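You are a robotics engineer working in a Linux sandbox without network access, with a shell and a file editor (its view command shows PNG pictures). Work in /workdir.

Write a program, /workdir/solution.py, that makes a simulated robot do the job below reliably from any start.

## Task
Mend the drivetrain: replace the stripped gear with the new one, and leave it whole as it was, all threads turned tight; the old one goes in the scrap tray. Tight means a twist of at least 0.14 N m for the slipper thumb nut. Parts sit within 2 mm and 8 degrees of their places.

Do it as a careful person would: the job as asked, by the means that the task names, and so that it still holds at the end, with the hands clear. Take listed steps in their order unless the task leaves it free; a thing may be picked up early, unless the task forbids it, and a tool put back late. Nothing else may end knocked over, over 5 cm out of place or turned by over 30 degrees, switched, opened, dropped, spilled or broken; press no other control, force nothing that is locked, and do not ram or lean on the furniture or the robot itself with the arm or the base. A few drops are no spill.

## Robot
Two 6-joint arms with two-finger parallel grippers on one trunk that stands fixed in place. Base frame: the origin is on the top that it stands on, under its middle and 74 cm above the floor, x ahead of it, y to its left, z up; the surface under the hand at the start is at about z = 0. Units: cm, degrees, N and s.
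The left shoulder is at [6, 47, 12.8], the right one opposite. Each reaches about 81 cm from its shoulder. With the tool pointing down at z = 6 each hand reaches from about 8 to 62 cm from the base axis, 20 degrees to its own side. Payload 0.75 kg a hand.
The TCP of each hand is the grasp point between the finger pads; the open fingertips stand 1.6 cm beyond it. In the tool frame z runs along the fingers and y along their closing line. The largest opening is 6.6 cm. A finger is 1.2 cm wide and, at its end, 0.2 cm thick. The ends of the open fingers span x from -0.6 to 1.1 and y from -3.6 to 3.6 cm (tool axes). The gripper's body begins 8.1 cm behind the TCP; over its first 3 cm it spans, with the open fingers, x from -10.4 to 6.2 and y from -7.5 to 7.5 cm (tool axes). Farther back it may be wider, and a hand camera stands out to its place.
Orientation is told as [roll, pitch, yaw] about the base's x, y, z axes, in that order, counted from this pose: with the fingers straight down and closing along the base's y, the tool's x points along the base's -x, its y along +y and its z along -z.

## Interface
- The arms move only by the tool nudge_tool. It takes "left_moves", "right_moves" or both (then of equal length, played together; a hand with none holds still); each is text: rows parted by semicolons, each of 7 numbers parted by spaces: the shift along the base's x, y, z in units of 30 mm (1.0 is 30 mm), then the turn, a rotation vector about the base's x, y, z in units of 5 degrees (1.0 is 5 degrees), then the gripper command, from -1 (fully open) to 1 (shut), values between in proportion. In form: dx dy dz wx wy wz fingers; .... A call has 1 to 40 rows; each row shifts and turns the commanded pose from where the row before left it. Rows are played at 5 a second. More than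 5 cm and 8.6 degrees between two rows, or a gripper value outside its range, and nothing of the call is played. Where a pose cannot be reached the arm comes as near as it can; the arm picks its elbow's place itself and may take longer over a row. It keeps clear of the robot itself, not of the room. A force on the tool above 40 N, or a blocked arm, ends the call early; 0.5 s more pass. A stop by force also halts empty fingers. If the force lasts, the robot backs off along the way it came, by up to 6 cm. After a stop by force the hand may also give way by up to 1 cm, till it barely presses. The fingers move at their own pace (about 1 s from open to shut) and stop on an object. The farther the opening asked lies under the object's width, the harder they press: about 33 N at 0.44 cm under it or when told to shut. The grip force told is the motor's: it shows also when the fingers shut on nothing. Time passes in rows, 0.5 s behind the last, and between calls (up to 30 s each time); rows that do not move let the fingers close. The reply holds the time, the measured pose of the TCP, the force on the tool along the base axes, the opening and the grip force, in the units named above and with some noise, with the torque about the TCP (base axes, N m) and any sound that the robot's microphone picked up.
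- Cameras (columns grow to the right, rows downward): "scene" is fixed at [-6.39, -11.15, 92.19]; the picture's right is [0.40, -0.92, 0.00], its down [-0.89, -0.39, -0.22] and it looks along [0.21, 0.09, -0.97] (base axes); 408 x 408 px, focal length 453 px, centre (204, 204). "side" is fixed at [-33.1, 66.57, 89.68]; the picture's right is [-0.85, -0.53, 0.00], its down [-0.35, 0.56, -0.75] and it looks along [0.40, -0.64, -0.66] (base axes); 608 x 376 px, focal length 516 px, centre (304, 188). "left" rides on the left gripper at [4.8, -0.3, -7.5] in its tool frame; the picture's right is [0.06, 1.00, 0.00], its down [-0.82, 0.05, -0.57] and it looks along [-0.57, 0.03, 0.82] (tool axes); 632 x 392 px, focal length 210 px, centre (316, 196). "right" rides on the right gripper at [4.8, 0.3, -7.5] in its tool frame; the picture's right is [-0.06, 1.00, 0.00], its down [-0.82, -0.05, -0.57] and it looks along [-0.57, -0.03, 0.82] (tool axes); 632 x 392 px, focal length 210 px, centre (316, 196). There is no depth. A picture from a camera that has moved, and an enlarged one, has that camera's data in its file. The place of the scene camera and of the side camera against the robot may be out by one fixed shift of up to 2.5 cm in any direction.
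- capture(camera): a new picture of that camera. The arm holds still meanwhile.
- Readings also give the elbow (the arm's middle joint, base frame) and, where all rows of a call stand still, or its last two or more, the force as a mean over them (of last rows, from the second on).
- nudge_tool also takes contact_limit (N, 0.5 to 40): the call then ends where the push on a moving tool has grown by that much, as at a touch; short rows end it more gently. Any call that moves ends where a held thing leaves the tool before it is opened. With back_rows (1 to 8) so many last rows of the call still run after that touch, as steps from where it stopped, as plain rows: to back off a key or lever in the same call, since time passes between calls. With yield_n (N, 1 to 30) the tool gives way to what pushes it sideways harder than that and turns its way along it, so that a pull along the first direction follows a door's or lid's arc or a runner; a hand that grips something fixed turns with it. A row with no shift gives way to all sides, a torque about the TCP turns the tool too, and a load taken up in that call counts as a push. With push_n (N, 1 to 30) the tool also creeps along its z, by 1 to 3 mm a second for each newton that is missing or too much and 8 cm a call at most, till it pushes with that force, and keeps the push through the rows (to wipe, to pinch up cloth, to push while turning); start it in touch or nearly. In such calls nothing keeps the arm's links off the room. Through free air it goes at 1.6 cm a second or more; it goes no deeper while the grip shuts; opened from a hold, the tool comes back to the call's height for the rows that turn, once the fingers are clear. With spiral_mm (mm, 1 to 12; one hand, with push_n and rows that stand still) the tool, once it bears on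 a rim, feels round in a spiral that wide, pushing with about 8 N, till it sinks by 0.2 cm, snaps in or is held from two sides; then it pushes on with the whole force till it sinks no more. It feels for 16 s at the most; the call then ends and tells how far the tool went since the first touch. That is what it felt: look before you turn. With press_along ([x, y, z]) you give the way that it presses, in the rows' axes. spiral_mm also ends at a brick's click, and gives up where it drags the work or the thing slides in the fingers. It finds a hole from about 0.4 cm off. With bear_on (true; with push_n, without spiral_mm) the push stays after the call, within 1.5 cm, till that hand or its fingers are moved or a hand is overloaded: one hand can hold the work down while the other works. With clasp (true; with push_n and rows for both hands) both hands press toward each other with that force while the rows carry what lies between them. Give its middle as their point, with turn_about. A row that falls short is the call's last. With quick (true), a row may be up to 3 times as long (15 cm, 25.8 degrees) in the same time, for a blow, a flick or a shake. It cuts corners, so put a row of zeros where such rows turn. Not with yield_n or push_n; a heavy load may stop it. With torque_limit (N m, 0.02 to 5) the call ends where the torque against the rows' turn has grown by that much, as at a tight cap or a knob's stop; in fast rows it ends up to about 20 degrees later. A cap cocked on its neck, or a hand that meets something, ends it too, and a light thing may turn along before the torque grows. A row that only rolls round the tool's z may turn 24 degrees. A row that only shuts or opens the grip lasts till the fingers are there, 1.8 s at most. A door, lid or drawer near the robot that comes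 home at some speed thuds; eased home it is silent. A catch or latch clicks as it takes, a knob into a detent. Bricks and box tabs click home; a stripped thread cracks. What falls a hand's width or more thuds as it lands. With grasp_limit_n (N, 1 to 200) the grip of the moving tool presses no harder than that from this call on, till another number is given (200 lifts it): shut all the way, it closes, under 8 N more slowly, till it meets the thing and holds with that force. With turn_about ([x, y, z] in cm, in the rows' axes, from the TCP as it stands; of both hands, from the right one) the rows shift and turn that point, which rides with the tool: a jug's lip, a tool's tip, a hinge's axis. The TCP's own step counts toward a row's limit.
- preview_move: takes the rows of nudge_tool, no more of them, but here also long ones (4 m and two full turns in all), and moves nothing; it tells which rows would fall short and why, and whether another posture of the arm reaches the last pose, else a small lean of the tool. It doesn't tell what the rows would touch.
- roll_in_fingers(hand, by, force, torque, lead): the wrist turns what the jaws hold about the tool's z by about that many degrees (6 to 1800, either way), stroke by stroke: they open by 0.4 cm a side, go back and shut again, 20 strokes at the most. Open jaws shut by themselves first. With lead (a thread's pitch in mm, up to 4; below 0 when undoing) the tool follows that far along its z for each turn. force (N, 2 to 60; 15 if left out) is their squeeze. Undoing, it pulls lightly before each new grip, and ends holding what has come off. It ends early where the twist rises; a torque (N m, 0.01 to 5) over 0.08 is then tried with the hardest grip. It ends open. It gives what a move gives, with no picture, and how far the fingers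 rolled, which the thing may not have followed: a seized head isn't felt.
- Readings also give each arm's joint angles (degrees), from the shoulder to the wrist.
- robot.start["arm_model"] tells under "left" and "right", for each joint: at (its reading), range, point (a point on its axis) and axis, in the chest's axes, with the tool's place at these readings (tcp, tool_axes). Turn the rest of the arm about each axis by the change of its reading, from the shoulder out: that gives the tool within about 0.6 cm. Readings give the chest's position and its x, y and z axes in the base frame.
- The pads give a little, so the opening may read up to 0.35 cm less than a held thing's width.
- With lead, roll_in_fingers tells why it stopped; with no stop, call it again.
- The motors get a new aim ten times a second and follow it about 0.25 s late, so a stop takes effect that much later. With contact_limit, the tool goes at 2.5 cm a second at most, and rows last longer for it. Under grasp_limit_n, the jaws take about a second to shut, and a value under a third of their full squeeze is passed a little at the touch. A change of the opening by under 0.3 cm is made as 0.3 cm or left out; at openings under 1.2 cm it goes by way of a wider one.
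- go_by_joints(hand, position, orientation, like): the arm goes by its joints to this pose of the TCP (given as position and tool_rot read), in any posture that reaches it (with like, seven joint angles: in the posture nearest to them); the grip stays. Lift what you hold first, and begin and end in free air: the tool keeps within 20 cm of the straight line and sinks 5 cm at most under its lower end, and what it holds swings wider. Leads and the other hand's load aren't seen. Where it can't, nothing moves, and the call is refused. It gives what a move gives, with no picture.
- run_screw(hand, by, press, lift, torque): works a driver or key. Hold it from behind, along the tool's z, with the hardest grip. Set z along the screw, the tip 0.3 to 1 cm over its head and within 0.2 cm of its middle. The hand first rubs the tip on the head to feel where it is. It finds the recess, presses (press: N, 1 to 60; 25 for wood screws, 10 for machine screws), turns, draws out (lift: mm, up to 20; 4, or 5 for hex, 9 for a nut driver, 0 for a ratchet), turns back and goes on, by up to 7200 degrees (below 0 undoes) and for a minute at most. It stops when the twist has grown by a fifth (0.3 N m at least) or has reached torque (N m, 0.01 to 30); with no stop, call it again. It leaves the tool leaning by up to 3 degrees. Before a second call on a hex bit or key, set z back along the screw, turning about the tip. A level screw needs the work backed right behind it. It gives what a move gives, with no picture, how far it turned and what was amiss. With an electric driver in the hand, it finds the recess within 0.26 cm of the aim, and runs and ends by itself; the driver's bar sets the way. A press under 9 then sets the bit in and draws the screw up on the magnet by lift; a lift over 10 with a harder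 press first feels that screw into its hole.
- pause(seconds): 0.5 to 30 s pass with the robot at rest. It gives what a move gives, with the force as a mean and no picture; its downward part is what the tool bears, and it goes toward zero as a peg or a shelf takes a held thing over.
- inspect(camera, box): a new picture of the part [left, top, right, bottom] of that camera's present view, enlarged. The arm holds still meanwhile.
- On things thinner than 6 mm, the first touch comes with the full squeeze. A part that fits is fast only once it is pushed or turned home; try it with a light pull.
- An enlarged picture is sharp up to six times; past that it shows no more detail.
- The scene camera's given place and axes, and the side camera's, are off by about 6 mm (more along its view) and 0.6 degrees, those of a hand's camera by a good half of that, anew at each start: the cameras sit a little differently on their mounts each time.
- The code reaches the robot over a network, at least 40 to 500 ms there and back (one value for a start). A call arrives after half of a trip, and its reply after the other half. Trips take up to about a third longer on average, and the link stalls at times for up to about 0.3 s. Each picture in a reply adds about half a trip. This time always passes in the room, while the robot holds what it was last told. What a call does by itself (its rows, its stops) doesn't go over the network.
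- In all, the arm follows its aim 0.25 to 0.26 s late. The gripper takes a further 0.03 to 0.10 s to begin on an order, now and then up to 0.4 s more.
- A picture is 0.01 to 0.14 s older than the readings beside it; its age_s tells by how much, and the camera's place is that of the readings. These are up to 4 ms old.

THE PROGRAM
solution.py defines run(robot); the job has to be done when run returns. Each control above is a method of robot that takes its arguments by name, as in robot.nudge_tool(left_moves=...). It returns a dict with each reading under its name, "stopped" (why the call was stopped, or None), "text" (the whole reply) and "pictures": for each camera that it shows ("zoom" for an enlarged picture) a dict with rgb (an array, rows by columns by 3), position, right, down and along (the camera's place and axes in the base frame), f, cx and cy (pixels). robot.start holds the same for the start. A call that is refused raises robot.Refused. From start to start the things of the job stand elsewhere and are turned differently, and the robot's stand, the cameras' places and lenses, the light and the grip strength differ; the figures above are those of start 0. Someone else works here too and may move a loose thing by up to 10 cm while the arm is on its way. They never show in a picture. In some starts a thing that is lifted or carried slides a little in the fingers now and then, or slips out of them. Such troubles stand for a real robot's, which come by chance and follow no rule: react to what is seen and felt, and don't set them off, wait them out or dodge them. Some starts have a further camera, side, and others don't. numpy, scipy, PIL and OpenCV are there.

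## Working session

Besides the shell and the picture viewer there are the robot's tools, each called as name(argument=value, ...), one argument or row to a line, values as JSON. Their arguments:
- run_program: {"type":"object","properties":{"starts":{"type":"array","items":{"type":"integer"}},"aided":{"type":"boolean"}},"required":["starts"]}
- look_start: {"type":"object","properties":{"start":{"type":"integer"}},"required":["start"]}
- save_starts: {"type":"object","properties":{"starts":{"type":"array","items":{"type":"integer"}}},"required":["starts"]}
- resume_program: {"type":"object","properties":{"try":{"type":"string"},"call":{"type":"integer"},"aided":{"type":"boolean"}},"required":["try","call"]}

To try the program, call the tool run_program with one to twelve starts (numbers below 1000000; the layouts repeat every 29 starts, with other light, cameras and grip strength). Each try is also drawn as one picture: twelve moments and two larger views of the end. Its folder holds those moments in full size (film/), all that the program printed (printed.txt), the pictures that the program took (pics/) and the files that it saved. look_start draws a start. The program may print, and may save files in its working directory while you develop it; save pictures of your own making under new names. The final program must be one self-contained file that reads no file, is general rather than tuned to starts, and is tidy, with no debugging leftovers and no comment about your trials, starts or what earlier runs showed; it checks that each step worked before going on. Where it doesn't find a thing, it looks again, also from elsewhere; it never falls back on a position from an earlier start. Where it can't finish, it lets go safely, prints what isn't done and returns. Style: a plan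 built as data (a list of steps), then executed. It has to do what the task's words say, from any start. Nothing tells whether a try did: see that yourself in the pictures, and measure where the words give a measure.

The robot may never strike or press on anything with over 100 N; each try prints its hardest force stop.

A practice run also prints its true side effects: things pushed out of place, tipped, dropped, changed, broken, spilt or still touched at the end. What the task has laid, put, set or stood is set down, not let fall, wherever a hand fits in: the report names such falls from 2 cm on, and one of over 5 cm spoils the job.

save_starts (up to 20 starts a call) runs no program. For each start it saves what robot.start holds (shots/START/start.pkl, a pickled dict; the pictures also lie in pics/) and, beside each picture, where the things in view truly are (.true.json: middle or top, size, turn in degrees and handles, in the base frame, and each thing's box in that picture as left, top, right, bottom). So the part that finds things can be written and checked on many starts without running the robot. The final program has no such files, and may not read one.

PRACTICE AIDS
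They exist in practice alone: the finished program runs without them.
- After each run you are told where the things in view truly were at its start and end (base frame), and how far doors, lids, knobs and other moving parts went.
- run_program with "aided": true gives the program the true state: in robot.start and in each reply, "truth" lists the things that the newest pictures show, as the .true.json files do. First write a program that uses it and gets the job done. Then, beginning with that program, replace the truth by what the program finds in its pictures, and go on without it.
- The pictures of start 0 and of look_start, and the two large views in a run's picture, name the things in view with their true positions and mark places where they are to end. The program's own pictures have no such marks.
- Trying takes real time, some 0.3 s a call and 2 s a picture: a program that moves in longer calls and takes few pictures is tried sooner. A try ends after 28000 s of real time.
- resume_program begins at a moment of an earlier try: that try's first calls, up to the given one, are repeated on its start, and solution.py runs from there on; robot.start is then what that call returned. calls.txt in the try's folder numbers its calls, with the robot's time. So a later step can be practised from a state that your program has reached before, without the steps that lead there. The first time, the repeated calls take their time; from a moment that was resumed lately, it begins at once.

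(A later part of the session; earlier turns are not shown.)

```bash
cd /workdir && sed -n 917,1300p solution.py
```

```text
# ------------------------------------------------------------------------------------------ the job

TURNING_HEIGHT = NUT_SEAT + 1.15  # the nut is pinched no lower, so that the fingertips clear the gear
LIGHT_GRIP, FIRM_GRIP = 3, 30  # N; the light one lifts the nut, but slides off before it lifts the motor unit
TIGHT = 0.18  # N m; what the job asks for, and a margin for the noise of the reading
OFFSETS = [(0, 0), (0, 0)] + [tuple(0.12 * normal) for normal in circle(1, 6)[1]]  # aims at a fit, in turn

Stroke = namedtuple("Stroke", "lean first last")  # the hand's lean on the nut, and its least and greatest yaw


def gear_yaws(hand, motor):
    """The yaws at which both fingers on the fitted gear stay clear of the pinion, the clearest first."""
    yaws = [wrapped(yaw_of(motor) + half + off) for off in (0, -12, 12, -24, 24, -36, 36) for half in (0, 180)]
    return [yaw for yaw in yaws if abs(yaw - 30 * hand.sign) < 90]


def sits_at(place, height, within):
    """Whether a place in the motor unit's axes is on the shaft at that height."""
    return norm(place[:2]) < 0.4 and abs(place[2] - height) < within


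class Repair(Bench):
    """The job's actions and checks.  An action can be begun anew from wherever a mishap has left the parts."""

    def __init__(self, robot):
        super().__init__(robot)
        self.stroke = None
        self.undone = 0.0  # turns of the nut from its seat, as the hand has counted them
        self.idle = []  # (yaw, twist) as read while the nut ran free
        self.gear_moved = self.threaded = self.tight = False

    @property
    def motor(self):
        return self.at[MOTOR.name]

    # Getting ready

    def seat_cameras(self):
        for hand in self.hands:
            if not hand.camera_seated:
                self.travel(hand, (18, 22 * hand.sign, 23), (15 * len(hand.pictures) - 60) * hand.sign, 0)
                hand.pictures.append(self.robot.capture(camera=hand.side)["pictures"][hand.side])
                self.retire(hand)
                hand.seat_camera()

    def cameras_are_seated(self):
        return all(hand.camera_seated for hand in self.hands)

    def survey(self):
        """Finds the motor unit, the tray, and the leaflet that stands close behind them."""
        hand, overview = self.right, self.robot.capture(camera="scene")["pictures"]["scene"]
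        self.find(hand, MOTOR)
        if not self.see(hand, TRAY):
            self.find(hand, TRAY)
        self.travel(hand, (26, -4, 24), 0, 0)
        near, within = self.motor[:2, 3] + (17, 0), (10, 20)
        for view in View(overview, told_camera(overview)), hand.look():
            leaflet = find_leaflet(view, near, within)
            if leaflet is not None:
                self.at[LEAFLET.name], near, within = leaflet, leaflet[:2, 3], (4, 3)

    def things_are_found(self):
        return MOTOR.name in self.at and TRAY.name in self.at

    # Turning the nut

    def plan_stroke(self, motor):
        """A long turn of the right hand on the nut, at no more lean than that needs."""
        strokes, place = [], apply(motor, TURNING_HEIGHT * UP)
        for lean in FINE_LEANS:
            eases = {yaw: self.ease(self.right, Grip(place, yaw, lean)) for yaw in range(-90, 31, 5)}
            for least in (0.0, -0.4, -0.8):
                runs = [list(run) for easy, run in groupby(eases, lambda yaw: eases[yaw] > least) if easy]
                yaws = max(runs, key=len, default=[0])
                strokes.append((min(yaws[-1] - yaws[0], 85) - lean + 70 * least, Stroke(lean, yaws[0], yaws[-1])))
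        self.stroke = max(strokes)[1]
        if self.stroke.last - self.stroke.first < 30:
            raise Trouble("the nut is out of reach")
        return self.stroke

    def nut_grip(self, motor, end):
        stroke = self.plan_stroke(motor)
        return Grip(apply(motor, TURNING_HEIGHT * UP), getattr(stroke, end), stroke.lean)

    def grip_fitted_nut(self, end, squeeze):
        """Grips the nut on the stud, with the hand at one end of its stroke."""
        hand = self.right
        near = self.stroke and norm(hand.place - apply(self.motor, NUT_SEAT * UP)) < 4
        if near:
            hand.twist(getattr(self.stroke, end) - hand.yaw)
        if not (near and self.see(hand, MOTOR) and norm(self.motor[:2, 3] - hand.place[:2]) < 1.0):
            hand.set_gap(gap_for(NUT))
            self.approach(hand, MOTOR, lambda motor: self.nut_grip(motor, end), [(1.8, 0.15)])
        hand.go(reaching(apply(self.motor, TURNING_HEIGHT * UP), getattr(self.stroke, end), self.stroke.lean), 0.15)
        height = NUT_SEAT + PITCH * np.clip(self.undone, 0, THREAD_TURNS)
        self.grasp(hand, NUT, self.motor @ pose(place=height * UP), squeeze)

    def turn_nut(self, yaw, dip=0.15):
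        """Turns the gripped nut till the hand has that yaw, dipping so much in a stroke; gives whether it got there."""
        start = self.right.yaw
        stopped = self.right.twist(yaw - start, dip * abs(yaw - start) / (self.stroke.last - self.stroke.first))
        self.undone += (self.right.yaw - start) / 360
        return not stopped

    def nut_comes_away(self):
        """Lifts the hand with a light grip: a free nut comes along, one on its thread stays behind."""
        hand = self.right
        hand.set_gap(0, grasp_limit_n=LIGHT_GRIP)
        clear = hand.place[2] + NUT_HEIGHT + 0.4
        for height in (2.0, 0.7, 0.7, 0.7):
            if hand.holding and hand.place[2] < clear:
                hand.rise(height, 0.35)
        if hand.holding and hand.place[2] >= clear:
            hand.set_gap(0, grasp_limit_n=SQUEEZE)
            if hand.holding:
                return True
        self.let_go(hand)
        self.at[NUT.name] = self.motor @ pose(place=(NUT_SEAT + PITCH * THREAD_TURNS) * UP)
        return False

    # Taking apart

    def unscrew_nut(self):
        """Undoes the nut stroke by stroke.  Held by the nut, the hand also learns how its readings drift."""
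        if self.undone > THREAD_TURNS - 1 and self.nut_is_off():
            return
        hand, limit, drifts = self.right, self.undone + 1.5 * THREAD_TURNS, []
        while self.undone < limit:
            self.grip_fitted_nut("first", FIRM_GRIP if self.undone < 0.5 else SQUEEZE)
            place, yaw = hand.place, hand.yaw
            if self.turn_nut(self.stroke.last):
                drifts.append((hand.place - place) / (hand.yaw - yaw))
                hand.drift = np.median(drifts, 0)
            if self.undone < THREAD_TURNS - 1:
                self.let_go(hand)
            elif self.nut_comes_away():
                return

    def nut_is_off(self):
        if self.right.load:
            return self.check_load(self.right)
        return not sits_at(self.seen_on(self.right, NUT, MOTOR), STUD_TOP, 1.0)

    def pick_nut(self):
        hand, lean = self.right, self.plan_stroke(self.motor).lean
        self.pick(hand, NUT, lambda nut: self.easiest(
            hand, [[Grip(pinch_on(NUT, nut), -yaw, lean)] for yaw in YAWS], *AROUND))

    def set_nut_aside(self):
        if self.right.load or not self.nut_lies_aside():
            self.pick_nut()
            self.put_aside(self.right)

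    def nut_lies_aside(self):
        if not self.see(self.right, NUT):
            self.find(self.right, NUT)
        return self.clearance([self.at[NUT.name][:3, 3]], *AROUND) > 2 and self.at[NUT.name][2, 3] < 2

    def lift_old_gear(self):
        hand, tray = self.right, apply(self.at[TRAY.name], UP)
        if self.gear_moved and self.old_gear_is_off():
            return

        def grip_on(motor):
            place = pinch_on(OLD_GEAR, motor) + GEAR_SEAT * UP
            return self.easiest(hand, [[Grip(place, yaw, lean), Grip(tray, -YAWS[0], lean)]
                                       for yaw in gear_yaws(hand, motor) for lean in LEANS])

        hand.set_gap(WIDEST)
        self.approach(hand, MOTOR, grip_on, [(2.5, 0.2), (0, 0.15)])
        self.grasp(hand, OLD_GEAR, self.motor @ pose(place=GEAR_SEAT * UP))
        self.gear_moved = True
        hand.rise(2.4, 0.25)

    def old_gear_is_off(self):
        if self.right.load:
            return self.check_load(self.right) and self.height_on_shaft(self.right)[1] > STUD_TOP
        return not sits_at(self.seen_on(self.right, OLD_GEAR, MOTOR), GEAR_SEAT, 0.8)

    def scrap_old_gear(self):
        hand = self.right
        if not hand.load and self.old_gear_is_in_tray():
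            return
        self.pick(hand, OLD_GEAR, lambda gear: self.easiest(
            hand, [[Grip(pinch_on(OLD_GEAR, gear), -yaw, lean)] for yaw in YAWS for lean in LEANS[3:]], *AROUND))
        tray = self.approach(hand, TRAY, lambda tray: self.easiest(
            hand, [[Grip(apply(tray, UP), -yaw, hand.lean)] for yaw in YAWS]), [(7, 0.6)])
        self.set_down(hand, apply(tray, TRAY_FLOOR * UP) + hand.pose[:3, 2] * [2, 2, 0])
        hand.rise(TRAVEL - hand.place[2], 2.0)

    def old_gear_is_in_tray(self):
        place = self.seen_on(self.right, OLD_GEAR, TRAY)
        return abs(place[:2]).max() < 4.5 and place[2] < TRAY_FLOOR + 1.0

    # Putting together

    def over_shaft(self, hand, height, offset):
        """The hand's pose with the held part on the shaft's axis at that height, a bore square to the hub."""
        part, seat = hand.load
        yaw = yaw_of(hand.pose @ seat)
        yaw += 0 if part is NUT else wrapped(yaw_of(self.motor) - yaw, 60)
        return upright(apply(self.motor, (*offset, height)), yaw) @ inv(seat)

    def height_on_shaft(self, hand, offset=(0, 0)):
        """How far the held part's underside is beside the shaft's axis, and how high."""
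        place = apply(inv(self.motor), (hand.pose @ hand.load.seat)[:3, 3])
        return norm(place[:2] - offset), place[2]

    def centre_on_shaft(self, hand, height, within, offset=(0, 0)):
        """Steers the held part onto the shaft's axis till a new look finds it that close."""
        for _ in range(4):
            hand.go(self.over_shaft(hand, height, offset), 0.8 * within, 0.5)
            if not (self.check_load(hand) and self.see(hand, MOTOR)):
                raise Trouble(f"the {hand.load.thing.name} and the motor unit do not both show")
            beside, reached = self.height_on_shaft(hand, offset)
            if beside < within and abs(reached - height) < 0.25:
                break
        return self.over_shaft(hand, height, offset)

    def pick_new_gear(self):
        """Takes the new gear so that its bore will be square to the hub with the fingers clear of the pinion."""
        hand = self.left

        def grip_on(gear):
            offset, shaft = wrapped(yaw_of(gear) - yaw_of(self.motor), 60), apply(self.motor, NUT_SEAT * UP)
            return self.easiest(hand, [
                [Grip(pinch_on(NEW_GEAR, gear), yaw + offset + sixth, lean), Grip(shaft, yaw, lean)]
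                for yaw in gear_yaws(hand, self.motor) for lean in FINE_LEANS for sixth in (0, -60, 60)], *AROUND)

        self.pick(hand, NEW_GEAR, grip_on)

    def fit_new_gear(self):
        hand = self.left
        self.retire(self.right)
        self.find(hand, MOTOR)
        if NEW_GEAR.name in self.at and self.new_gear_is_seated():
            return
        self.pick_new_gear()
        bore = yaw_of(hand.pose @ hand.load.seat) - hand.yaw

        def grip_on(motor):
            yaws = [wrapped(yaw_of(motor) - bore + sixth) for sixth in range(0, 360, 60)]
            clear = sorted((yaw for yaw in yaws if abs(wrapped(yaw - yaw_of(motor), 180)) < 45), key=abs)
            return self.easiest(hand, [[Grip(apply(motor, NUT_SEAT * UP), yaw, hand.lean)] for yaw in clear])

        self.approach(hand, MOTOR, grip_on, [])
        self.check_load(hand)
        hand.go(self.over_shaft(hand, STUD_TOP + 2.0, (0, 0)), 0.5)
        self.centre_on_shaft(hand, STUD_TOP + 0.7, 0.15)
        for offset in OFFSETS:
            hand.sink(self.centre_on_shaft(hand, BOSS_TOP + 0.45, 0.06, offset), 2.0, relief=0.15)
            self.check_load(hand)
            if self.height_on_shaft(hand)[1] < GEAR_SEAT + 0.4:
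                self.let_go(hand)
                return hand.rise(3.0, 0.75)
        raise Trouble("the new gear does not go onto the hub")

    def new_gear_is_seated(self):
        return sits_at(self.seen_on(self.left, NEW_GEAR, MOTOR), GEAR_SEAT, 0.3)

    def start_nut(self):
        hand = self.right
        self.retire(self.left)
        if not self.nut_rests_on_stud():
            self.pick_nut()
            self.approach(hand, MOTOR, lambda motor: self.nut_grip(motor, "last")._replace(lean=hand.lean), [])
            self.check_load(hand)
        for offset in OFFSETS:
            if hand.load:
                self.centre_on_shaft(hand, STUD_TOP + 0.9, 0.15)
                hand.sink(self.centre_on_shaft(hand, STUD_TOP + 0.45, 0.06, offset), 1.0, relief=0.0)
            else:
                self.grip_fitted_nut("last", SQUEEZE)
            self.undone = THREAD_TURNS
            self.turn_nut(self.stroke.first, dip=0.3)
            self.threaded = not self.nut_comes_away()
            if self.threaded:
                return
            hand.twist(self.stroke.last - hand.yaw)
        raise Trouble("the nut does not catch its thread")

    def nut_rests_on_stud(self):
        last_seen = apply(inv(self.motor), self.at[NUT.name][:3, 3])
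        return norm(last_seen[:2]) < 2 and sits_at(self.seen_on(self.right, NUT, MOTOR), STUD_TOP - 0.2, 0.5)

    def nut_is_threaded(self):
        return self.threaded and self.nut_rests_on_stud()

    def tighten_nut(self):
        """Turns the nut down by steps, till the twist has grown well above that of the idle turns."""
        hand, strain, limit = self.right, 0.0, min(self.undone, 0) - 2
        self.tight = False
        while self.undone > limit and not self.tight:
            near = self.undone < 0.6
            self.grip_fitted_nut("last", FIRM_GRIP if near else SQUEEZE)
            usual = np.polyfit(*np.transpose(self.idle), 2) if len(self.idle) > 12 else None
            count = int(np.ceil((self.stroke.last - self.stroke.first) / (8 if near else 30)))
            for yaw in np.linspace(self.stroke.last, self.stroke.first, count + 1)[1:]:
                turned, twist = self.turn_nut(yaw), hand.reply["right_moment"][2]
                excess = 0.0 if usual is None else twist - np.polyval(usual, yaw)
                strain = max(0.0, 0.85 * strain + excess - 0.08)
                self.tight = strain > 0.35 and excess > TIGHT
                if self.tight or not turned:
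                    break
                if not near:
                    self.idle.append((yaw, twist))
            self.let_go(hand)
        hand.rise(3.0)

    def nut_is_tight(self):
        return self.tight and sits_at(self.seen_on(self.right, NUT, MOTOR), NUT_SEAT, 0.2)

    # Ending, and mishaps

    def clear_hands(self):
        for hand in self.hands:
            if not self.is_retired(hand):
                self.retire(hand)

    def hands_are_clear(self):
        return all(map(self.is_retired, self.hands))

    def empty_hands(self):
        """Leaves a held part on the shaft if it is on it, else on the bench, and lifts the hands clear."""
        for hand in self.hands:
            if hand.load:
                beside, height = self.height_on_shaft(hand)
                on_shaft = beside < 0.5 and height < (STUD_TOP + 0.1 if hand.load.thing is NUT else GEAR_SEAT + 0.4)
                if hand.holding and not on_shaft:
                    self.put_aside(hand)
                else:
                    self.let_go(hand)
            if hand.place[2] < TRAVEL - 1:
                hand.rise(TRAVEL - hand.place[2], 1.0)


# ----------------------------------------------------------------------------------------- the plan

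Step = namedtuple("Step", "aim action check")

PLAN = [
    Step("find where the cameras sit on the hands", Repair.seat_cameras, Repair.cameras_are_seated),
    Step("find the motor unit and the scrap tray", Repair.survey, Repair.things_are_found),
    Step("unscrew the thumb nut", Repair.unscrew_nut, Repair.nut_is_off),
    Step("set the nut aside", Repair.set_nut_aside, Repair.nut_lies_aside),
    Step("lift the stripped gear off", Repair.lift_old_gear, Repair.old_gear_is_off),
    Step("put the stripped gear in the scrap tray", Repair.scrap_old_gear, Repair.old_gear_is_in_tray),
    Step("fit the new gear", Repair.fit_new_gear, Repair.new_gear_is_seated),
    Step("start the nut on its thread", Repair.start_nut, Repair.nut_is_threaded),
    Step("turn the nut tight", Repair.tighten_nut, Repair.nut_is_tight),
    Step("take the hands clear", Repair.clear_hands, Repair.hands_are_clear),
]
ATTEMPTS = 4


def attempt(job, action, check=lambda job: True):
    """Runs an action and its check; gives what went wrong, or None."""
    try:
        action(job)
        return None if check(job) else "the check did not bear it out"
    except (Trouble, job.robot.Refused) as trouble:
        return str(trouble)


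def carry_out(job, step):
    for _ in range(ATTEMPTS):
        mishap = attempt(job, step.action, step.check)
        if mishap is None:
            return True
        print(f"Trying to {step.aim}: {mishap}.")
        attempt(job, Repair.empty_hands)
    return False


def run(robot):
    job = Repair(robot)
    for index, step in enumerate(PLAN):
        if not carry_out(job, step):
            attempt(job, Repair.empty_hands)
            attempt(job, Repair.clear_hands)
            print("Not done:", "; ".join(left.aim for left in PLAN[index:]) + ".")
            return
        print(f"Done: {step.aim}.")
```

run_program(
  starts=[6000,6001,6002,6003,6004,6005,6006,6007,6008,6009,6010,6011],
)

```text
start 6000: the program ran to its end; ended at 855 s after 677 calls; force stops 0; side effects: none; picture: runs/047_start6000/film.png
truly, at the start (base frame, cm): motor unit middle [20.7, -6.7, 4.5], turned -62.0 degrees; new gear middle [17.5, 11.7, 1.9], turned -94.0 degrees; slipper thumb nut middle [20.0, -5.3, 9.2], turned -62.0 degrees; stripped gear middle [20.0, -5.3, 8.0], turned -62.0 degrees; scrap top [16.8, -30.6, 0.4], turned -121.0 degrees; yellow phase lead middle [40.3, 45.7, 1.0]; first lead board middle [42.8, 41.2, 0.4], turned -90.0 degrees; yellow bullet plug middle [49.5, 47.9, 1.3], turned -90.0 degrees; yellow bullet plug middle [49.5, 43.5, 1.3], turned -90.0 degrees; blue phase lead middle [40.4, 36.7, 1.0]; blue bullet plug middle [49.5, 38.9, 1.3], turned -90.0 degrees; blue bullet plug middle [49.5, 34.5, 1.3], turned -90.0 degrees; orange phase lead middle [40.4, -50.9, 1.0]; second lead board middle [42.8, -50.9, 0.4], turned -90.0 degrees; leaflet middle [42.6, -5.3, 13.3], turned -89.0 degrees; scrap tray middle [16.8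, -30.6, 1.4], turned -121.0 degrees
truly, at the end (base frame, cm): motor unit middle [20.7, -6.7, 4.5], turned -62.0 degrees; new gear middle [20.0, -5.3, 8.0], turned -63.0 degrees; slipper thumb nut middle [20.0, -5.3, 9.2], turned 32.0 degrees; stripped gear middle [15.7, -31.0, 0.9], turned 4.0 degrees; scrap top [16.6, -31.0, 0.4], turned -121.0 degrees; scrap tray middle [16.6, -31.0, 1.4], turned -121.0 degrees; blue phase lead middle [40.4, 36.7, 1.0]; yellow phase lead middle [40.3, 45.7, 1.0]; spares board middle [15.0, 11.9, 1.0], turned -94.0 degrees; first lead board middle [42.8, 41.2, 0.4], turned -90.0 degrees; orange phase lead middle [40.4, -50.9, 1.0]; blue bullet plug middle [49.5, 34.5, 1.3], turned -90.0 degrees; blue bullet plug middle [49.5, 38.9, 1.3], turned -90.0 degrees; second lead board middle [42.8, -50.9, 0.4], turned -90.0 degrees; yellow bullet plug middle [49.5, 43.5, 1.3], turned -90.0 degrees; leaflet middle [42.6, -5.3, 13.3], turned -89.0 degrees
Done: find where the cameras sit on the hands.
Done: find the motor unit and the scrap tray.
Done: unscrew the thumb nut.
Done: set the nut aside.
Done: lift the stripped gear off.
Done: put the stripped gear in the scrap tray.
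Done: fit the new gear.
Done: start the nut on its thread.
Done: turn the nut tight.
Done: take the hands clear.

start 6001: the program ran to its end; ended at 799 s after 569 calls; force stops 0; side effects: none; picture: runs/047_start6001/film.png
truly, at the start (base frame, cm): motor unit middle [18.0, -6.0, 4.5], turned -76.0 degrees; new gear middle [15.4, 22.0, 1.9], turned -66.0 degrees; slipper thumb nut middle [17.6, -4.5, 9.2], turned -76.0 degrees; stripped gear middle [17.6, -4.5, 8.0], turned -76.0 degrees; scrap top [16.2, -23.4, 0.4], turned -84.0 degrees; leaflet middle [43.9, -2.3, 13.3], turned -74.0 degrees; scrap tray middle [16.2, -23.4, 1.4], turned -84.0 degrees; orange phase lead middle [40.3, -45.9, 1.0]; spares board middle [13.1, 21.0, 1.0], turned -66.0 degrees; second lead board middle [42.8, -45.9, 0.4], turned -90.0 degrees; orange bullet plug middle [49.5, -43.7, 1.3], turned -90.0 degrees; orange bullet plug middle [49.5, -48.1, 1.3], turned -90.0 degrees; blue phase lead middle [40.4, 41.7, 1.0]; blue bullet plug middle [49.5, 39.5, 1.3], turned -90.0 degrees; blue bullet plug middle [49.5, 43.9, 1.3], turned -90.0 degrees; first lead board middle [42.8, 46.2, 0.4], turned -90.0 degrees
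truly, at the end (base frame, cm): motor unit middle [18.0, -6.3, 4.5], turned -75.0 degrees; new gear middle [17.6, -4.7, 8.0], turned -15.0 degrees; slipper thumb nut middle [17.6, -4.8, 9.2], turned -54.0 degrees; stripped gear middle [16.0, -23.6, 0.9], turned -24.0 degrees; scrap top [16.1, -23.7, 0.4], turned -84.0 degrees; scrap tray middle [16.1, -23.7, 1.4], turned -84.0 degrees; spares board middle [13.1, 21.0, 1.0], turned -66.0 degrees; blue phase lead middle [40.4, 41.7, 1.0]; orange phase lead middle [40.3, -45.9, 1.0]; first lead board middle [42.8, 46.2, 0.4], turned -90.0 degrees; yellow phase lead middle [40.3, 50.7, 1.0]; second lead board middle [42.8, -45.9, 0.4], turned -90.0 degrees; blue bullet plug middle [49.5, 39.5, 1.3], turned -90.0 degrees; blue bullet plug middle [49.5, 43.9, 1.3], turned -90.0 degrees; orange bullet plug middle [49.5, -43.7, 1.3], turned -90.0 degrees; yellow bullet plug middle [49.5, 48.5, 1.3], turned -90.0 degrees
Done: find where the cameras sit on the hands.
Done: find the motor unit and the scrap tray.
Done: unscrew the thumb nut.
Done: set the nut aside.
Done: lift the stripped gear off.
Done: put the stripped gear in the scrap tray.
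Trying to fit the new gear: the new gear is not found in the same place from close by.
Done: fit the new gear.
Done: start the nut on its thread.
Done: turn the nut tight.
Done: take the hands clear.

start 6002: the program ran to its end; ended at 837 s after 502 calls; force stops 0; side effects: sp worn was dropped, not set down; picture: runs/047_start6002/film.png
truly, at the start (base frame, cm): motor unit middle [19.5, -5.8, 4.5], turned -59.0 degrees; new gear middle [17.1, 14.5, 1.9], turned -94.0 degrees; slipper thumb nut middle [18.6, -4.5, 9.2], turned -59.0 degrees; stripped gear middle [18.6, -4.5, 8.0], turned -59.0 degrees; scrap top [15.6, -27.0, 0.4], turned -77.0 degrees; leaflet middle [42.0, -8.2, 13.3], turned -97.0 degrees; spares board middle [14.6, 14.7, 1.0], turned -94.0 degrees; scrap tray middle [15.6, -27.0, 1.4], turned -77.0 degrees; orange phase lead middle [40.4, -50.9, 1.0]; blue phase lead middle [40.4, 36.7, 1.0]; second lead board middle [42.8, -50.9, 0.4], turned -90.0 degrees
truly, at the end (base frame, cm): motor unit middle [19.5, -5.9, 4.5], turned -58.0 degrees; new gear middle [18.6, -4.5, 8.0], turned -59.0 degrees; slipper thumb nut middle [18.6, -4.5, 9.2], turned 32.0 degrees; stripped gear middle [16.5, -27.2, 0.9], turned -37.0 degrees; scrap top [15.6, -27.0, 0.4], turned -77.0 degrees; scrap tray middle [15.6, -27.0, 1.4], turned -77.0 degrees; blue phase lead middle [40.4, 36.7, 1.0]; spares board middle [14.6, 14.8, 1.0], turned -94.0 degrees; yellow phase lead middle [40.3, 45.7, 1.0]; first lead board middle [42.8, 41.2, 0.4], turned -90.0 degrees; orange phase lead middle [40.4, -50.9, 1.0]; leaflet middle [42.0, -8.2, 13.3], turned -97.0 degrees; blue bullet plug middle [49.5, 38.9, 1.3], turned -90.0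 degrees; second lead board middle [42.8, -50.9, 0.4], turned -90.0 degrees; orange bullet plug middle [49.6, -53.1, 1.3], turned -90.0 degrees
Done: find where the cameras sit on the hands.
Done: find the motor unit and the scrap tray.
Done: unscrew the thumb nut.
Done: set the nut aside.
Done: lift the stripped gear off.
Trying to put the stripped gear in the scrap tray: the stripped gear has slipped from the fingers.
Done: put the stripped gear in the scrap tray.
Done: fit the new gear.
Done: start the nut on its thread.
Done: turn the nut tight.
Done: take the hands clear.

start 6003: the program ran to its end; ended at 501 s after 284 calls; force stops 2, the hardest at 53 N; side effects: none; picture: runs/047_start6003/film.png
truly, at the start (base frame, cm): motor unit middle [19.8, -2.2, 4.5], turned -69.0 degrees; new gear middle [18.2, 19.0, 1.9], turned -96.0 degrees; slipper thumb nut middle [19.3, -0.7, 9.2], turned -69.0 degrees; stripped gear middle [19.3, -0.7, 8.0], turned -69.0 degrees; scrap top [16.3, -24.1, 0.4], turned -67.0 degrees; leaflet middle [43.0, 0.1, 13.3], turned -78.0 degrees; spares board middle [15.7, 19.2, 1.0], turned -96.0 degrees; scrap tray middle [16.3, -24.1, 1.4], turned -67.0 degrees; blue phase lead middle [40.4, 41.7, 1.0]; first lead board middle [42.8, 46.2, 0.4], turned -90.0 degrees; orange phase lead middle [40.4, -45.9, 1.0]; orange bullet plug middle [49.6, -43.7, 1.3], turned -90.0 degrees; second lead board middle [42.8, -45.9, 0.4], turned -90.0 degrees; yellow phase lead middle [40.3, 50.7, 1.0]
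truly, at the end (base frame, cm): motor unit middle [19.8, -2.2, 4.5], turned -69.0 degrees; new gear middle [18.2, 19.0, 1.9], turned -96.0 degrees; slipper thumb nut middle [19.9, 1.2, 9.5], turned -28.0 degrees; stripped gear middle [19.3, -0.7, 8.0], turned -77.0 degrees; scrap top [16.3, -24.1, 0.4], turned -67.0 degrees; scrap tray middle [16.3, -24.1, 1.4], turned -67.0 degrees; spares board middle [15.7, 19.2, 1.0], turned -96.0 degrees; blue phase lead middle [40.4, 41.7, 1.0]; orange phase lead middle [40.4, -45.9, 1.0]; second lead board middle [42.8, -45.9, 0.4], turned -90.0 degrees; first lead board middle [42.8, 46.2, 0.4], turned -90.0 degrees; yellow phase lead middle [40.3, 50.7, 1.0]; blue bullet plug middle [49.5, 39.5, 1.3], turned -90.0 degrees; orange bullet plug middle [49.6, -43.7, 1.3], turned -90.0 degrees; blue bullet plug middle [49.5, 43.9, 1.3], turned -90.0 degrees; orange bullet plug middle [49.6, -48.1, 1.3], turned -90.0 degrees
Done: find where the cameras sit on the hands.
Done: find the motor unit and the scrap tray.
Trying to unscrew the thumb nut: the fingers missed the nut.
Done: unscrew the thumb nut.
Trying to set the nut aside: the nut is not found in the same place from close by.
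Trying to set the nut aside: the right hand is held up: stopped in row 7 (right hand): the force on the tool passed its limit at 51 N (the readings are from after the stop); the commanded pose is now the measured one.
Trying to set the nut aside: the nut is not found in the same place from close by.
Trying to set the nut aside: the nut is not found in the same place from close by.
Not done: set the nut aside; lift the stripped gear off; put the stripped gear in the scrap tray; fit the new gear; start the nut on its thread; turn the nut tight; take the hands clear.

start 6004: the program ran to its end; ended at 835 s after 573 calls; force stops 0; side effects: none; picture: runs/047_start6004/film.png
truly, at the start (base frame, cm): motor unit middle [18.5, -1.9, 4.5], turned -108.0 degrees; new gear middle [16.5, 20.3, 1.9], turned -94.0 degrees; slipper thumb nut middle [19.0, -0.4, 9.2], turned -108.0 degrees; stripped gear middle [19.0, -0.4, 8.0], turned -108.0 degrees; scrap top [12.5, -26.3, 0.4], turned -102.0 degrees; leaflet middle [39.6, -1.0, 13.3], turned -92.0 degrees; spares board middle [14.0, 20.5, 1.0], turned -94.0 degrees; scrap tray middle [12.5, -26.3, 1.4], turned -102.0 degrees; blue phase lead middle [40.4, 41.7, 1.0]; orange phase lead middle [40.4, -45.9, 1.0]; blue bullet plug middle [49.5, 39.5, 1.3], turned -90.0 degrees; second lead board middle [42.8, -45.9, 0.4], turned -90.0 degrees; orange bullet plug middle [49.6, -43.7, 1.3], turned -90.0 degrees; blue bullet plug middle [49.5, 43.9, 1.3], turned -90.0 degrees; first lead board middle [42.8, 46.2, 0.4], turned -90.0 degrees; orange bullet plug middle [49.6, -48.1, 1.3], turned -90.0 degrees
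truly, at the end (base frame, cm): motor unit middle [18.5, -1.9, 4.5], turned -109.0 degrees; new gear middle [19.0, -0.4, 8.0], turned -48.0 degrees; slipper thumb nut middle [19.0, -0.4, 9.2], turned -131.0 degrees; stripped gear middle [12.2, -26.5, 0.9], turned -134.0 degrees; scrap top [12.3, -26.3, 0.4], turned -102.0 degrees; scrap tray middle [12.3, -26.3, 1.4], turned -102.0 degrees; spares board middle [13.9, 20.5, 1.0], turned -94.0 degrees; blue phase lead middle [40.4, 41.7, 1.0]; orange phase lead middle [40.4, -45.9, 1.0]; first lead board middle [42.8, 46.2, 0.4], turned -90.0 degrees; yellow phase lead middle [40.3, 50.7, 1.0]; second lead board middle [42.8, -45.9, 0.4], turned -90.0 degrees; blue bullet plug middle [49.5, 39.5, 1.3], turned -90.0 degrees; blue bullet plug middle [49.5, 43.9, 1.3], turned -90.0 degrees; orange bullet plug middle [49.6, -43.7, 1.3], turned -90.0 degrees; yellow bullet plug middle [49.5, 48.5, 1.3], turned -90.0 degrees
Done: find where the cameras sit on the hands.
Done: find the motor unit and the scrap tray.
Done: unscrew the thumb nut.
Done: set the nut aside.
Done: lift the stripped gear off.
Done: put the stripped gear in the scrap tray.
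Done: fit the new gear.
Done: start the nut on its thread.
Done: turn the nut tight.
Done: take the hands clear.

start 6005: the program ran to its end; ended at 820 s after 591 calls; force stops 0; side effects: none; picture: runs/047_start6005/film.png
truly, at the start (base frame, cm): motor unit middle [19.9, 1.7, 4.5], turned -101.0 degrees; new gear middle [18.0, 20.8, 1.9], turned -91.0 degrees; slipper thumb nut middle [20.2, 3.2, 9.2], turned -101.0 degrees; stripped gear middle [20.2, 3.2, 8.0], turned -101.0 degrees; scrap top [14.2, -23.8, 0.4], turned -94.0 degrees; leaflet middle [43.1, 0.9, 13.3], turned -88.0 degrees; blue phase lead middle [40.4, 41.7, 1.0]; spares board middle [15.5, 20.8, 1.0], turned -91.0 degrees; blue bullet plug middle [49.5, 39.5, 1.3], turned -90.0 degrees; first lead board middle [42.8, 46.2, 0.4], turned -90.0 degrees; scrap tray middle [14.2, -23.8, 1.4], turned -94.0 degrees; yellow phase lead middle [40.3, 50.7, 1.0]; yellow bullet plug middle [49.5, 48.5, 1.3], turned -90.0 degrees; yellow bullet plug middle [49.5, 52.9, 1.3], turned -90.0 degrees; orange phase lead middle [40.3, -45.9, 1.0]; orange bullet plug middle [49.5, -43.7, 1.3], turned -90.0 degrees
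truly, at the end (base frame, cm): motor unit middle [19.9, 1.7, 4.5], turned -101.0 degrees; new gear middle [20.2, 3.2, 8.0], turned -41.0 degrees; slipper thumb nut middle [20.2, 3.2, 9.2], turned -41.0 degrees; stripped gear middle [13.8, -24.2, 0.9], turned -57.0 degrees; scrap top [14.0, -24.5, 0.4], turned -94.0 degrees; scrap tray middle [14.0, -24.5, 1.4], turned -94.0 degrees; spares board middle [15.4, 20.9, 1.0], turned -91.0 degrees; blue phase lead middle [40.4, 41.7, 1.0]; orange phase lead middle [40.3, -45.9, 1.0]; second lead board middle [42.8, -45.9, 0.4], turned -90.0 degrees; first lead board middle [42.8, 46.2, 0.4], turned -90.0 degrees; yellow phase lead middle [40.3, 50.7, 1.0]; blue bullet plug middle [49.5, 39.5, 1.3], turned -90.0 degrees; orange bullet plug middle [49.5, -43.7, 1.3], turned -90.0 degrees; orange bullet plug middle [49.5, -48.1, 1.3], turned -90.0 degrees; yellow bullet plug middle [49.5, 48.5, 1.3], turned -90.0 degrees
Done: find where the cameras sit on the hands.
Done: find the motor unit and the scrap tray.
Done: unscrew the thumb nut.
Done: set the nut aside.
Done: lift the stripped gear off.
Done: put the stripped gear in the scrap tray.
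Done: fit the new gear.
Done: start the nut on its thread.
Done: turn the nut tight.
Done: take the hands clear.

start 6006: the program ran to its end; ended at 1113 s after 656 calls; force stops 0; side effects: none; picture: runs/047_start6006/film.png
truly, at the start (base frame, cm): motor unit middle [17.2, -2.5, 4.5], turned -79.0 degrees; new gear middle [16.2, 20.3, 1.9], turned -88.0 degrees; slipper thumb nut middle [16.9, -0.9, 9.2], turned -79.0 degrees; stripped gear middle [16.9, -0.9, 8.0], turned -79.0 degrees; scrap top [13.2, -26.2, 0.4], turned -81.0 degrees; leaflet middle [39.9, -0.4, 13.3], turned -80.0 degrees; scrap tray middle [13.2, -26.2, 1.4], turned -81.0 degrees; spares board middle [13.7, 20.2, 1.0], turned -88.0 degrees; orange phase lead middle [40.3, -45.9, 1.0]; second lead board middle [42.8, -45.9, 0.4], turned -90.0 degrees; orange bullet plug middle [49.5, -43.7, 1.3], turned -90.0 degrees; blue phase lead middle [40.4, 41.7, 1.0]; orange bullet plug middle [49.5, -48.1, 1.3], turned -90.0 degrees; blue bullet plug middle [49.5, 43.9, 1.3], turned -90.0 degrees
truly, at the end (base frame, cm): motor unit middle [17.0, -2.3, 4.5], turned -81.0 degrees; new gear middle [16.7, -0.7, 8.0], turned -82.0 degrees; slipper thumb nut middle [16.7, -0.7, 9.2], turned -15.0 degrees; stripped gear middle [12.7, -26.7, 0.9], turned -31.0 degrees; scrap top [13.0, -26.2, 0.4], turned -81.0 degrees; scrap tray middle [13.0, -26.2, 1.4], turned -81.0 degrees; spares board middle [13.7, 20.3, 1.0], turned -88.0 degrees; blue phase lead middle [40.4, 41.7, 1.0]; orange phase lead middle [40.3, -45.9, 1.0]; first lead board middle [42.8, 46.2, 0.4], turned -90.0 degrees; second lead board middle [42.8, -45.9, 0.4], turned -90.0 degrees; blue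 bullet plug middle [49.5, 39.5, 1.3], turned -90.0 degrees; blue bullet plug middle [49.5, 43.9, 1.3], turned -90.0 degrees; orange bullet plug middle [49.5, -43.7, 1.3], turned -90.0 degrees; orange bullet plug middle [49.5, -48.1, 1.3], turned -90.0 degrees; leaflet middle [39.9, -0.4, 13.3], turned -80.0 degrees
Done: find where the cameras sit on the hands.
Done: find the motor unit and the scrap tray.
Done: unscrew the thumb nut.
Done: set the nut aside.
Done: lift the stripped gear off.
Done: put the stripped gear in the scrap tray.
Done: fit the new gear.
Done: start the nut on its thread.
Done: turn the nut tight.
Done: take the hands clear.

start 6007: the program ran to its end; ended at 1033 s after 637 calls; force stops 0; side effects: none; picture: runs/047_start6007/film.png
truly, at the start (base frame, cm): motor unit middle [15.7, -6.7, 4.5], turned -103.0 degrees; new gear middle [18.0, 17.6, 1.9], turned -87.0 degrees; slipper thumb nut middle [16.1, -5.1, 9.2], turned -103.0 degrees; stripped gear middle [16.1, -5.1, 8.0], turned -103.0 degrees; scrap top [12.4, -25.8, 0.4], turned -95.0 degrees; leaflet middle [43.1, -0.6, 13.3], turned -106.0 degrees; spares board middle [15.5, 17.4, 1.0], turned -87.0 degrees; scrap tray middle [12.4, -25.8, 1.4], turned -95.0 degrees; orange phase lead middle [40.3, -45.9, 1.0]; second lead board middle [42.8, -45.9, 0.4], turned -90.0 degrees
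truly, at the end (base frame, cm): motor unit middle [15.7, -6.7, 4.5], turned -103.0 degrees; new gear middle [16.1, -5.1, 8.0], turned -103.0 degrees; slipper thumb nut middle [16.1, -5.1, 9.2], turned -62.0 degrees; stripped gear middle [12.1, -25.8, 0.9], turned -61.0 degrees; scrap top [12.4, -25.6, 0.4], turned -95.0 degrees; scrap tray middle [12.4, -25.6, 1.4], turned -95.0 degrees; spares board middle [15.6, 17.4, 1.0], turned -88.0 degrees; blue phase lead middle [40.4, 41.7, 1.0]; orange phase lead middle [40.3, -45.9, 1.0]; first lead board middle [42.8, 46.2, 0.4], turned -90.0 degrees; yellow phase lead middle [40.3, 50.7, 1.0]; second lead board middle [42.8, -45.9, 0.4], turned -90.0 degrees; blue bullet plug middle [49.5, 39.5, 1.3], turned -90.0 degrees; blue bullet plug middle [49.5, 43.9, 1.3], turned -90.0 degrees; orange bullet plug middle [49.5, -43.7, 1.3], turned -90.0 degrees; yellow bullet plug middle [49.5, 48.5, 1.3], turned -90.0 degrees
Done: find where the cameras sit on the hands.
Done: find the motor unit and the scrap tray.
Done: unscrew the thumb nut.
Done: set the nut aside.
Done: lift the stripped gear off.
Done: put the stripped gear in the scrap tray.
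Done: fit the new gear.
Done: start the nut on its thread.
Done: turn the nut tight.
Done: take the hands clear.

start 6008: the program ran to its end; ended at 823 s after 571 calls; force stops 0; side effects: none; picture: runs/047_start6008/film.png
truly, at the start (base frame, cm): motor unit middle [15.3, -6.5, 4.5], turned -83.0 degrees; new gear middle [10.5, 14.8, 1.9], turned -92.0 degrees; slipper thumb nut middle [15.1, -4.9, 9.2], turned -83.0 degrees; stripped gear middle [15.1, -4.9, 8.0], turned -83.0 degrees; scrap top [12.7, -26.9, 0.4], turned -105.0 degrees; leaflet middle [36.0, -3.9, 13.3], turned -94.0 degrees; orange bullet plug middle [44.5, -48.7, 1.3], turned -90.0 degrees; orange phase lead middle [35.3, -50.9, 1.0]; second lead board middle [37.8, -50.9, 0.4], turned -90.0 degrees; orange bullet plug middle [44.5, -53.1, 1.3], turned -90.0 degrees; spares board middle [8.0, 14.9, 1.0], turned -92.0 degrees; scrap tray middle [12.7, -26.9, 1.4], turned -105.0 degrees; blue phase lead middle [35.4, 36.7, 1.0]; blue bullet plug middle [44.5, 34.5, 1.3], turned -90.0 degrees
truly, at the end (base frame, cm): motor unit middle [15.3, -6.5, 4.5], turned -83.0 degrees; new gear middle [15.1, -5.0, 8.0], turned -84.0 degrees; slipper thumb nut middle [15.1, -4.9, 9.2], turned -9.0 degrees; stripped gear middle [11.4, -26.8, 0.9], turned -32.0 degrees; scrap top [12.5, -27.2, 0.4], turned -105.0 degrees; scrap tray middle [12.5, -27.2, 1.4], turned -105.0 degrees; blue phase lead middle [35.4, 36.7, 1.0]; first lead board middle [37.8, 41.2, 0.4], turned -90.0 degrees; yellow phase lead middle [35.3, 45.7, 1.0]; spares board middle [8.0, 14.9, 1.0], turned -92.0 degrees; orange phase lead middle [35.3, -50.9, 1.0]; blue bullet plug middle [44.5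, 34.5, 1.3], turned -90.0 degrees; blue bullet plug middle [44.5, 38.9, 1.3], turned -90.0 degrees; second lead board middle [37.8, -50.9, 0.4], turned -90.0 degrees; yellow bullet plug middle [44.5, 43.5, 1.3], turned -90.0 degrees; leaflet middle [36.0, -3.9, 13.3], turned -94.0 degrees
Done: find where the cameras sit on the hands.
Done: find the motor unit and the scrap tray.
Done: unscrew the thumb nut.
Done: set the nut aside.
Done: lift the stripped gear off.
Done: put the stripped gear in the scrap tray.
Done: fit the new gear.
Done: start the nut on its thread.
Done: turn the nut tight.
Done: take the hands clear.

start 6009: the program ran to its end; ended at 711 s after 496 calls; force stops 0; side effects: none; picture: runs/047_start6009/film.png
truly, at the start (base frame, cm): motor unit middle [18.7, -5.1, 4.5], turned -66.0 degrees; new gear middle [16.2, 14.0, 1.9], turned -99.0 degrees; slipper thumb nut middle [18.0, -3.7, 9.2], turned -66.0 degrees; stripped gear middle [18.0, -3.7, 8.0], turned -66.0 degrees; scrap top [17.5, -24.9, 0.4], turned -80.0 degrees; leaflet middle [40.2, -9.1, 13.3], turned -83.0 degrees; spares board middle [13.8, 14.3, 1.0], turned -99.0 degrees; scrap tray middle [17.5, -24.9, 1.4], turned -80.0 degrees; blue phase lead middle [40.4, 36.7, 1.0]; orange phase lead middle [40.4, -50.9, 1.0]; blue bullet plug middle [49.5, 34.5, 1.3], turned -90.0 degrees; second lead board middle [42.8, -50.9, 0.4], turned -90.0 degrees; orange bullet plug middle [49.6, -48.7, 1.3], turned -90.0 degrees
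truly, at the end (base frame, cm): motor unit middle [18.7, -5.1, 4.5], turned -66.0 degrees; new gear middle [18.0, -3.6, 8.0], turned -67.0 degrees; slipper thumb nut middle [18.0, -3.7, 9.2], turned -6.0 degrees; stripped gear middle [17.0, -25.4, 0.9], turned -53.0 degrees; scrap top [17.4, -25.6, 0.4], turned -79.0 degrees; scrap tray middle [17.4, -25.6, 1.4], turned -79.0 degrees; blue phase lead middle [40.4, 36.7, 1.0]; spares board middle [13.8, 14.3, 1.0], turned -99.0 degrees; yellow phase lead middle [40.3, 45.7, 1.0]; first lead board middle [42.8, 41.2, 0.4], turned -90.0 degrees; leaflet middle [40.2, -9.1, 13.3], turned -83.0 degrees; orange phase lead middle [40.4, -50.9, 1.0]; blue bullet plug middle [49.5, 34.5, 1.3], turned -90.0 degrees; blue bullet plug middle [49.5, 38.9, 1.3], turned -90.0 degrees; second lead board middle [42.8, -50.9, 0.4], turned -90.0 degrees; yellow bullet plug middle [49.5, 43.5, 1.3], turned -90.0 degrees
Done: find where the cameras sit on the hands.
Done: find the motor unit and the scrap tray.
Done: unscrew the thumb nut.
Done: set the nut aside.
Done: lift the stripped gear off.
Done: put the stripped gear in the scrap tray.
Done: fit the new gear.
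Done: start the nut on its thread.
Done: turn the nut tight.
Done: take the hands clear.

start 6010: the program ran to its end; ended at 908 s after 562 calls; force stops 0; side effects: none; picture: runs/047_start6010/film.png
truly, at the start (base frame, cm): motor unit middle [16.7, -7.6, 4.5], turned -91.0 degrees; new gear middle [10.1, 15.6, 1.9], turned -102.0 degrees; slipper thumb nut middle [16.7, -6.0, 9.2], turned -91.0 degrees; stripped gear middle [16.7, -6.0, 8.0], turned -91.0 degrees; scrap top [10.5, -28.1, 0.4], turned -81.0 degrees; yellow bullet plug middle [44.5, 47.9, 1.3], turned -90.0 degrees; yellow bullet plug middle [44.5, 43.5, 1.3], turned -90.0 degrees; yellow phase lead middle [35.3, 45.7, 1.0]; blue bullet plug middle [44.5, 38.9, 1.3], turned -90.0 degrees; first lead board middle [37.8, 41.2, 0.4], turned -90.0 degrees; blue phase lead middle [35.4, 36.7, 1.0]; blue bullet plug middle [44.5, 34.5, 1.3], turned -90.0 degrees; orange bullet plug middle [44.6, -48.7, 1.3], turned -90.0 degrees; orange phase lead middle [35.4, -50.9, 1.0]; second lead board middle [37.8, -50.9, 0.4], turned -90.0 degrees; orange bullet plug middle [44.6, -53.1, 1.3], turned -90.0 degrees
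truly, at the end (base frame, cm): motor unit middle [17.2, -8.2, 4.5], turned -97.0 degrees; new gear middle [17.4, -6.6, 8.0], turned -97.0 degrees; slipper thumb nut middle [17.4, -6.6, 9.2], turned -18.0 degrees; stripped gear middle [9.4, -28.0, 0.9], turned 8.0 degrees; scrap top [10.5, -27.6, 0.4], turned -82.0 degrees; scrap tray middle [10.5, -27.6, 1.4], turned -82.0 degrees; blue phase lead middle [35.4, 36.7, 1.0]; yellow phase lead middle [35.3, 45.7, 1.0]; first lead board middle [37.8, 41.2, 0.4], turned -90.0 degrees; spares board middle [7.6, 16.2, 1.0], turned -102.0 degrees; blue bullet plug middle [44.5, 34.5, 1.3], turned -90.0 degrees; blue bullet plug middle [44.5, 38.9, 1.3], turned -90.0 degrees; orange phase lead middle [35.4, -50.9, 1.0]; yellow bullet plug middle [44.5, 43.5, 1.3], turned -90.0 degrees; leaflet middle [38.7, -5.5, 13.3], turned -86.0 degrees; second lead board middle [37.8, -50.9, 0.4], turned -90.0 degrees
Done: find where the cameras sit on the hands.
Done: find the motor unit and the scrap tray.
Done: unscrew the thumb nut.
Done: set the nut aside.
Done: lift the stripped gear off.
Done: put the stripped gear in the scrap tray.
Done: fit the new gear.
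Done: start the nut on its thread.
Done: turn the nut tight.
Done: take the hands clear.

start 6011: the program ran to its end; ended at 828 s after 600 calls; force stops 0; side effects: none; picture: runs/047_start6011/film.png
truly, at the start (base frame, cm): motor unit middle [16.2, 0.4, 4.5], turned -59.0 degrees; new gear middle [16.6, 19.4, 1.9], turned -85.0 degrees; slipper thumb nut middle [15.3, 1.7, 9.2], turned -59.0 degrees; stripped gear middle [15.3, 1.7, 8.0], turned -59.0 degrees; scrap top [17.5, -25.2, 0.4], turned -102.0 degrees; leaflet middle [42.5, -0.3, 13.3], turned -80.0 degrees; scrap tray middle [17.5, -25.2, 1.4], turned -102.0 degrees; spares board middle [14.1, 19.2, 1.0], turned -85.0 degrees; orange phase lead middle [40.3, -45.9, 1.0]; blue phase lead middle [40.4, 41.7, 1.0]; second lead board middle [42.8, -45.9, 0.4], turned -90.0 degrees; orange bullet plug middle [49.5, -43.7, 1.3], turned -90.0 degrees; orange bullet plug middle [49.5, -48.1, 1.3], turned -90.0 degrees; first lead board middle [42.8, 46.2, 0.4], turned -90.0 degrees
truly, at the end (base frame, cm): motor unit middle [16.2, 0.3, 4.5], turned -59.0 degrees; new gear middle [15.3, 1.7, 8.0], turned -53.0 degrees; slipper thumb nut middle [15.3, 1.7, 9.2], turned -3.0 degrees; stripped gear middle [16.9, -25.4, 0.9], turned -48.0 degrees; scrap top [17.3, -25.6, 0.4], turned -102.0 degrees; scrap tray middle [17.3, -25.6, 1.4], turned -102.0 degrees; spares board middle [14.0, 19.3, 1.0], turned -85.0 degrees; blue phase lead middle [40.4, 41.7, 1.0]; orange phase lead middle [40.3, -45.9, 1.0]; second lead board middle [42.8, -45.9, 0.4], turned -90.0 degrees; first lead board middle [42.8, 46.2, 0.4], turned -90.0 degrees; yellow phase lead middle [40.3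, 50.7, 1.0]; orange bullet plug middle [49.5, -43.7, 1.3], turned -90.0 degrees; blue bullet plug middle [49.5, 43.9, 1.3], turned -90.0 degrees; orange bullet plug middle [49.5, -48.1, 1.3], turned -90.0 degrees; leaflet middle [42.5, -0.3, 13.3], turned -80.0 degrees
Done: find where the cameras sit on the hands.
Done: find the motor unit and the scrap tray.
Done: unscrew the thumb nut.
Done: set the nut aside.
Done: lift the stripped gear off.
Done: put the stripped gear in the scrap tray.
Done: fit the new gear.
Done: start the nut on its thread.
Done: turn the nut tight.
Done: take the hands clear.
```

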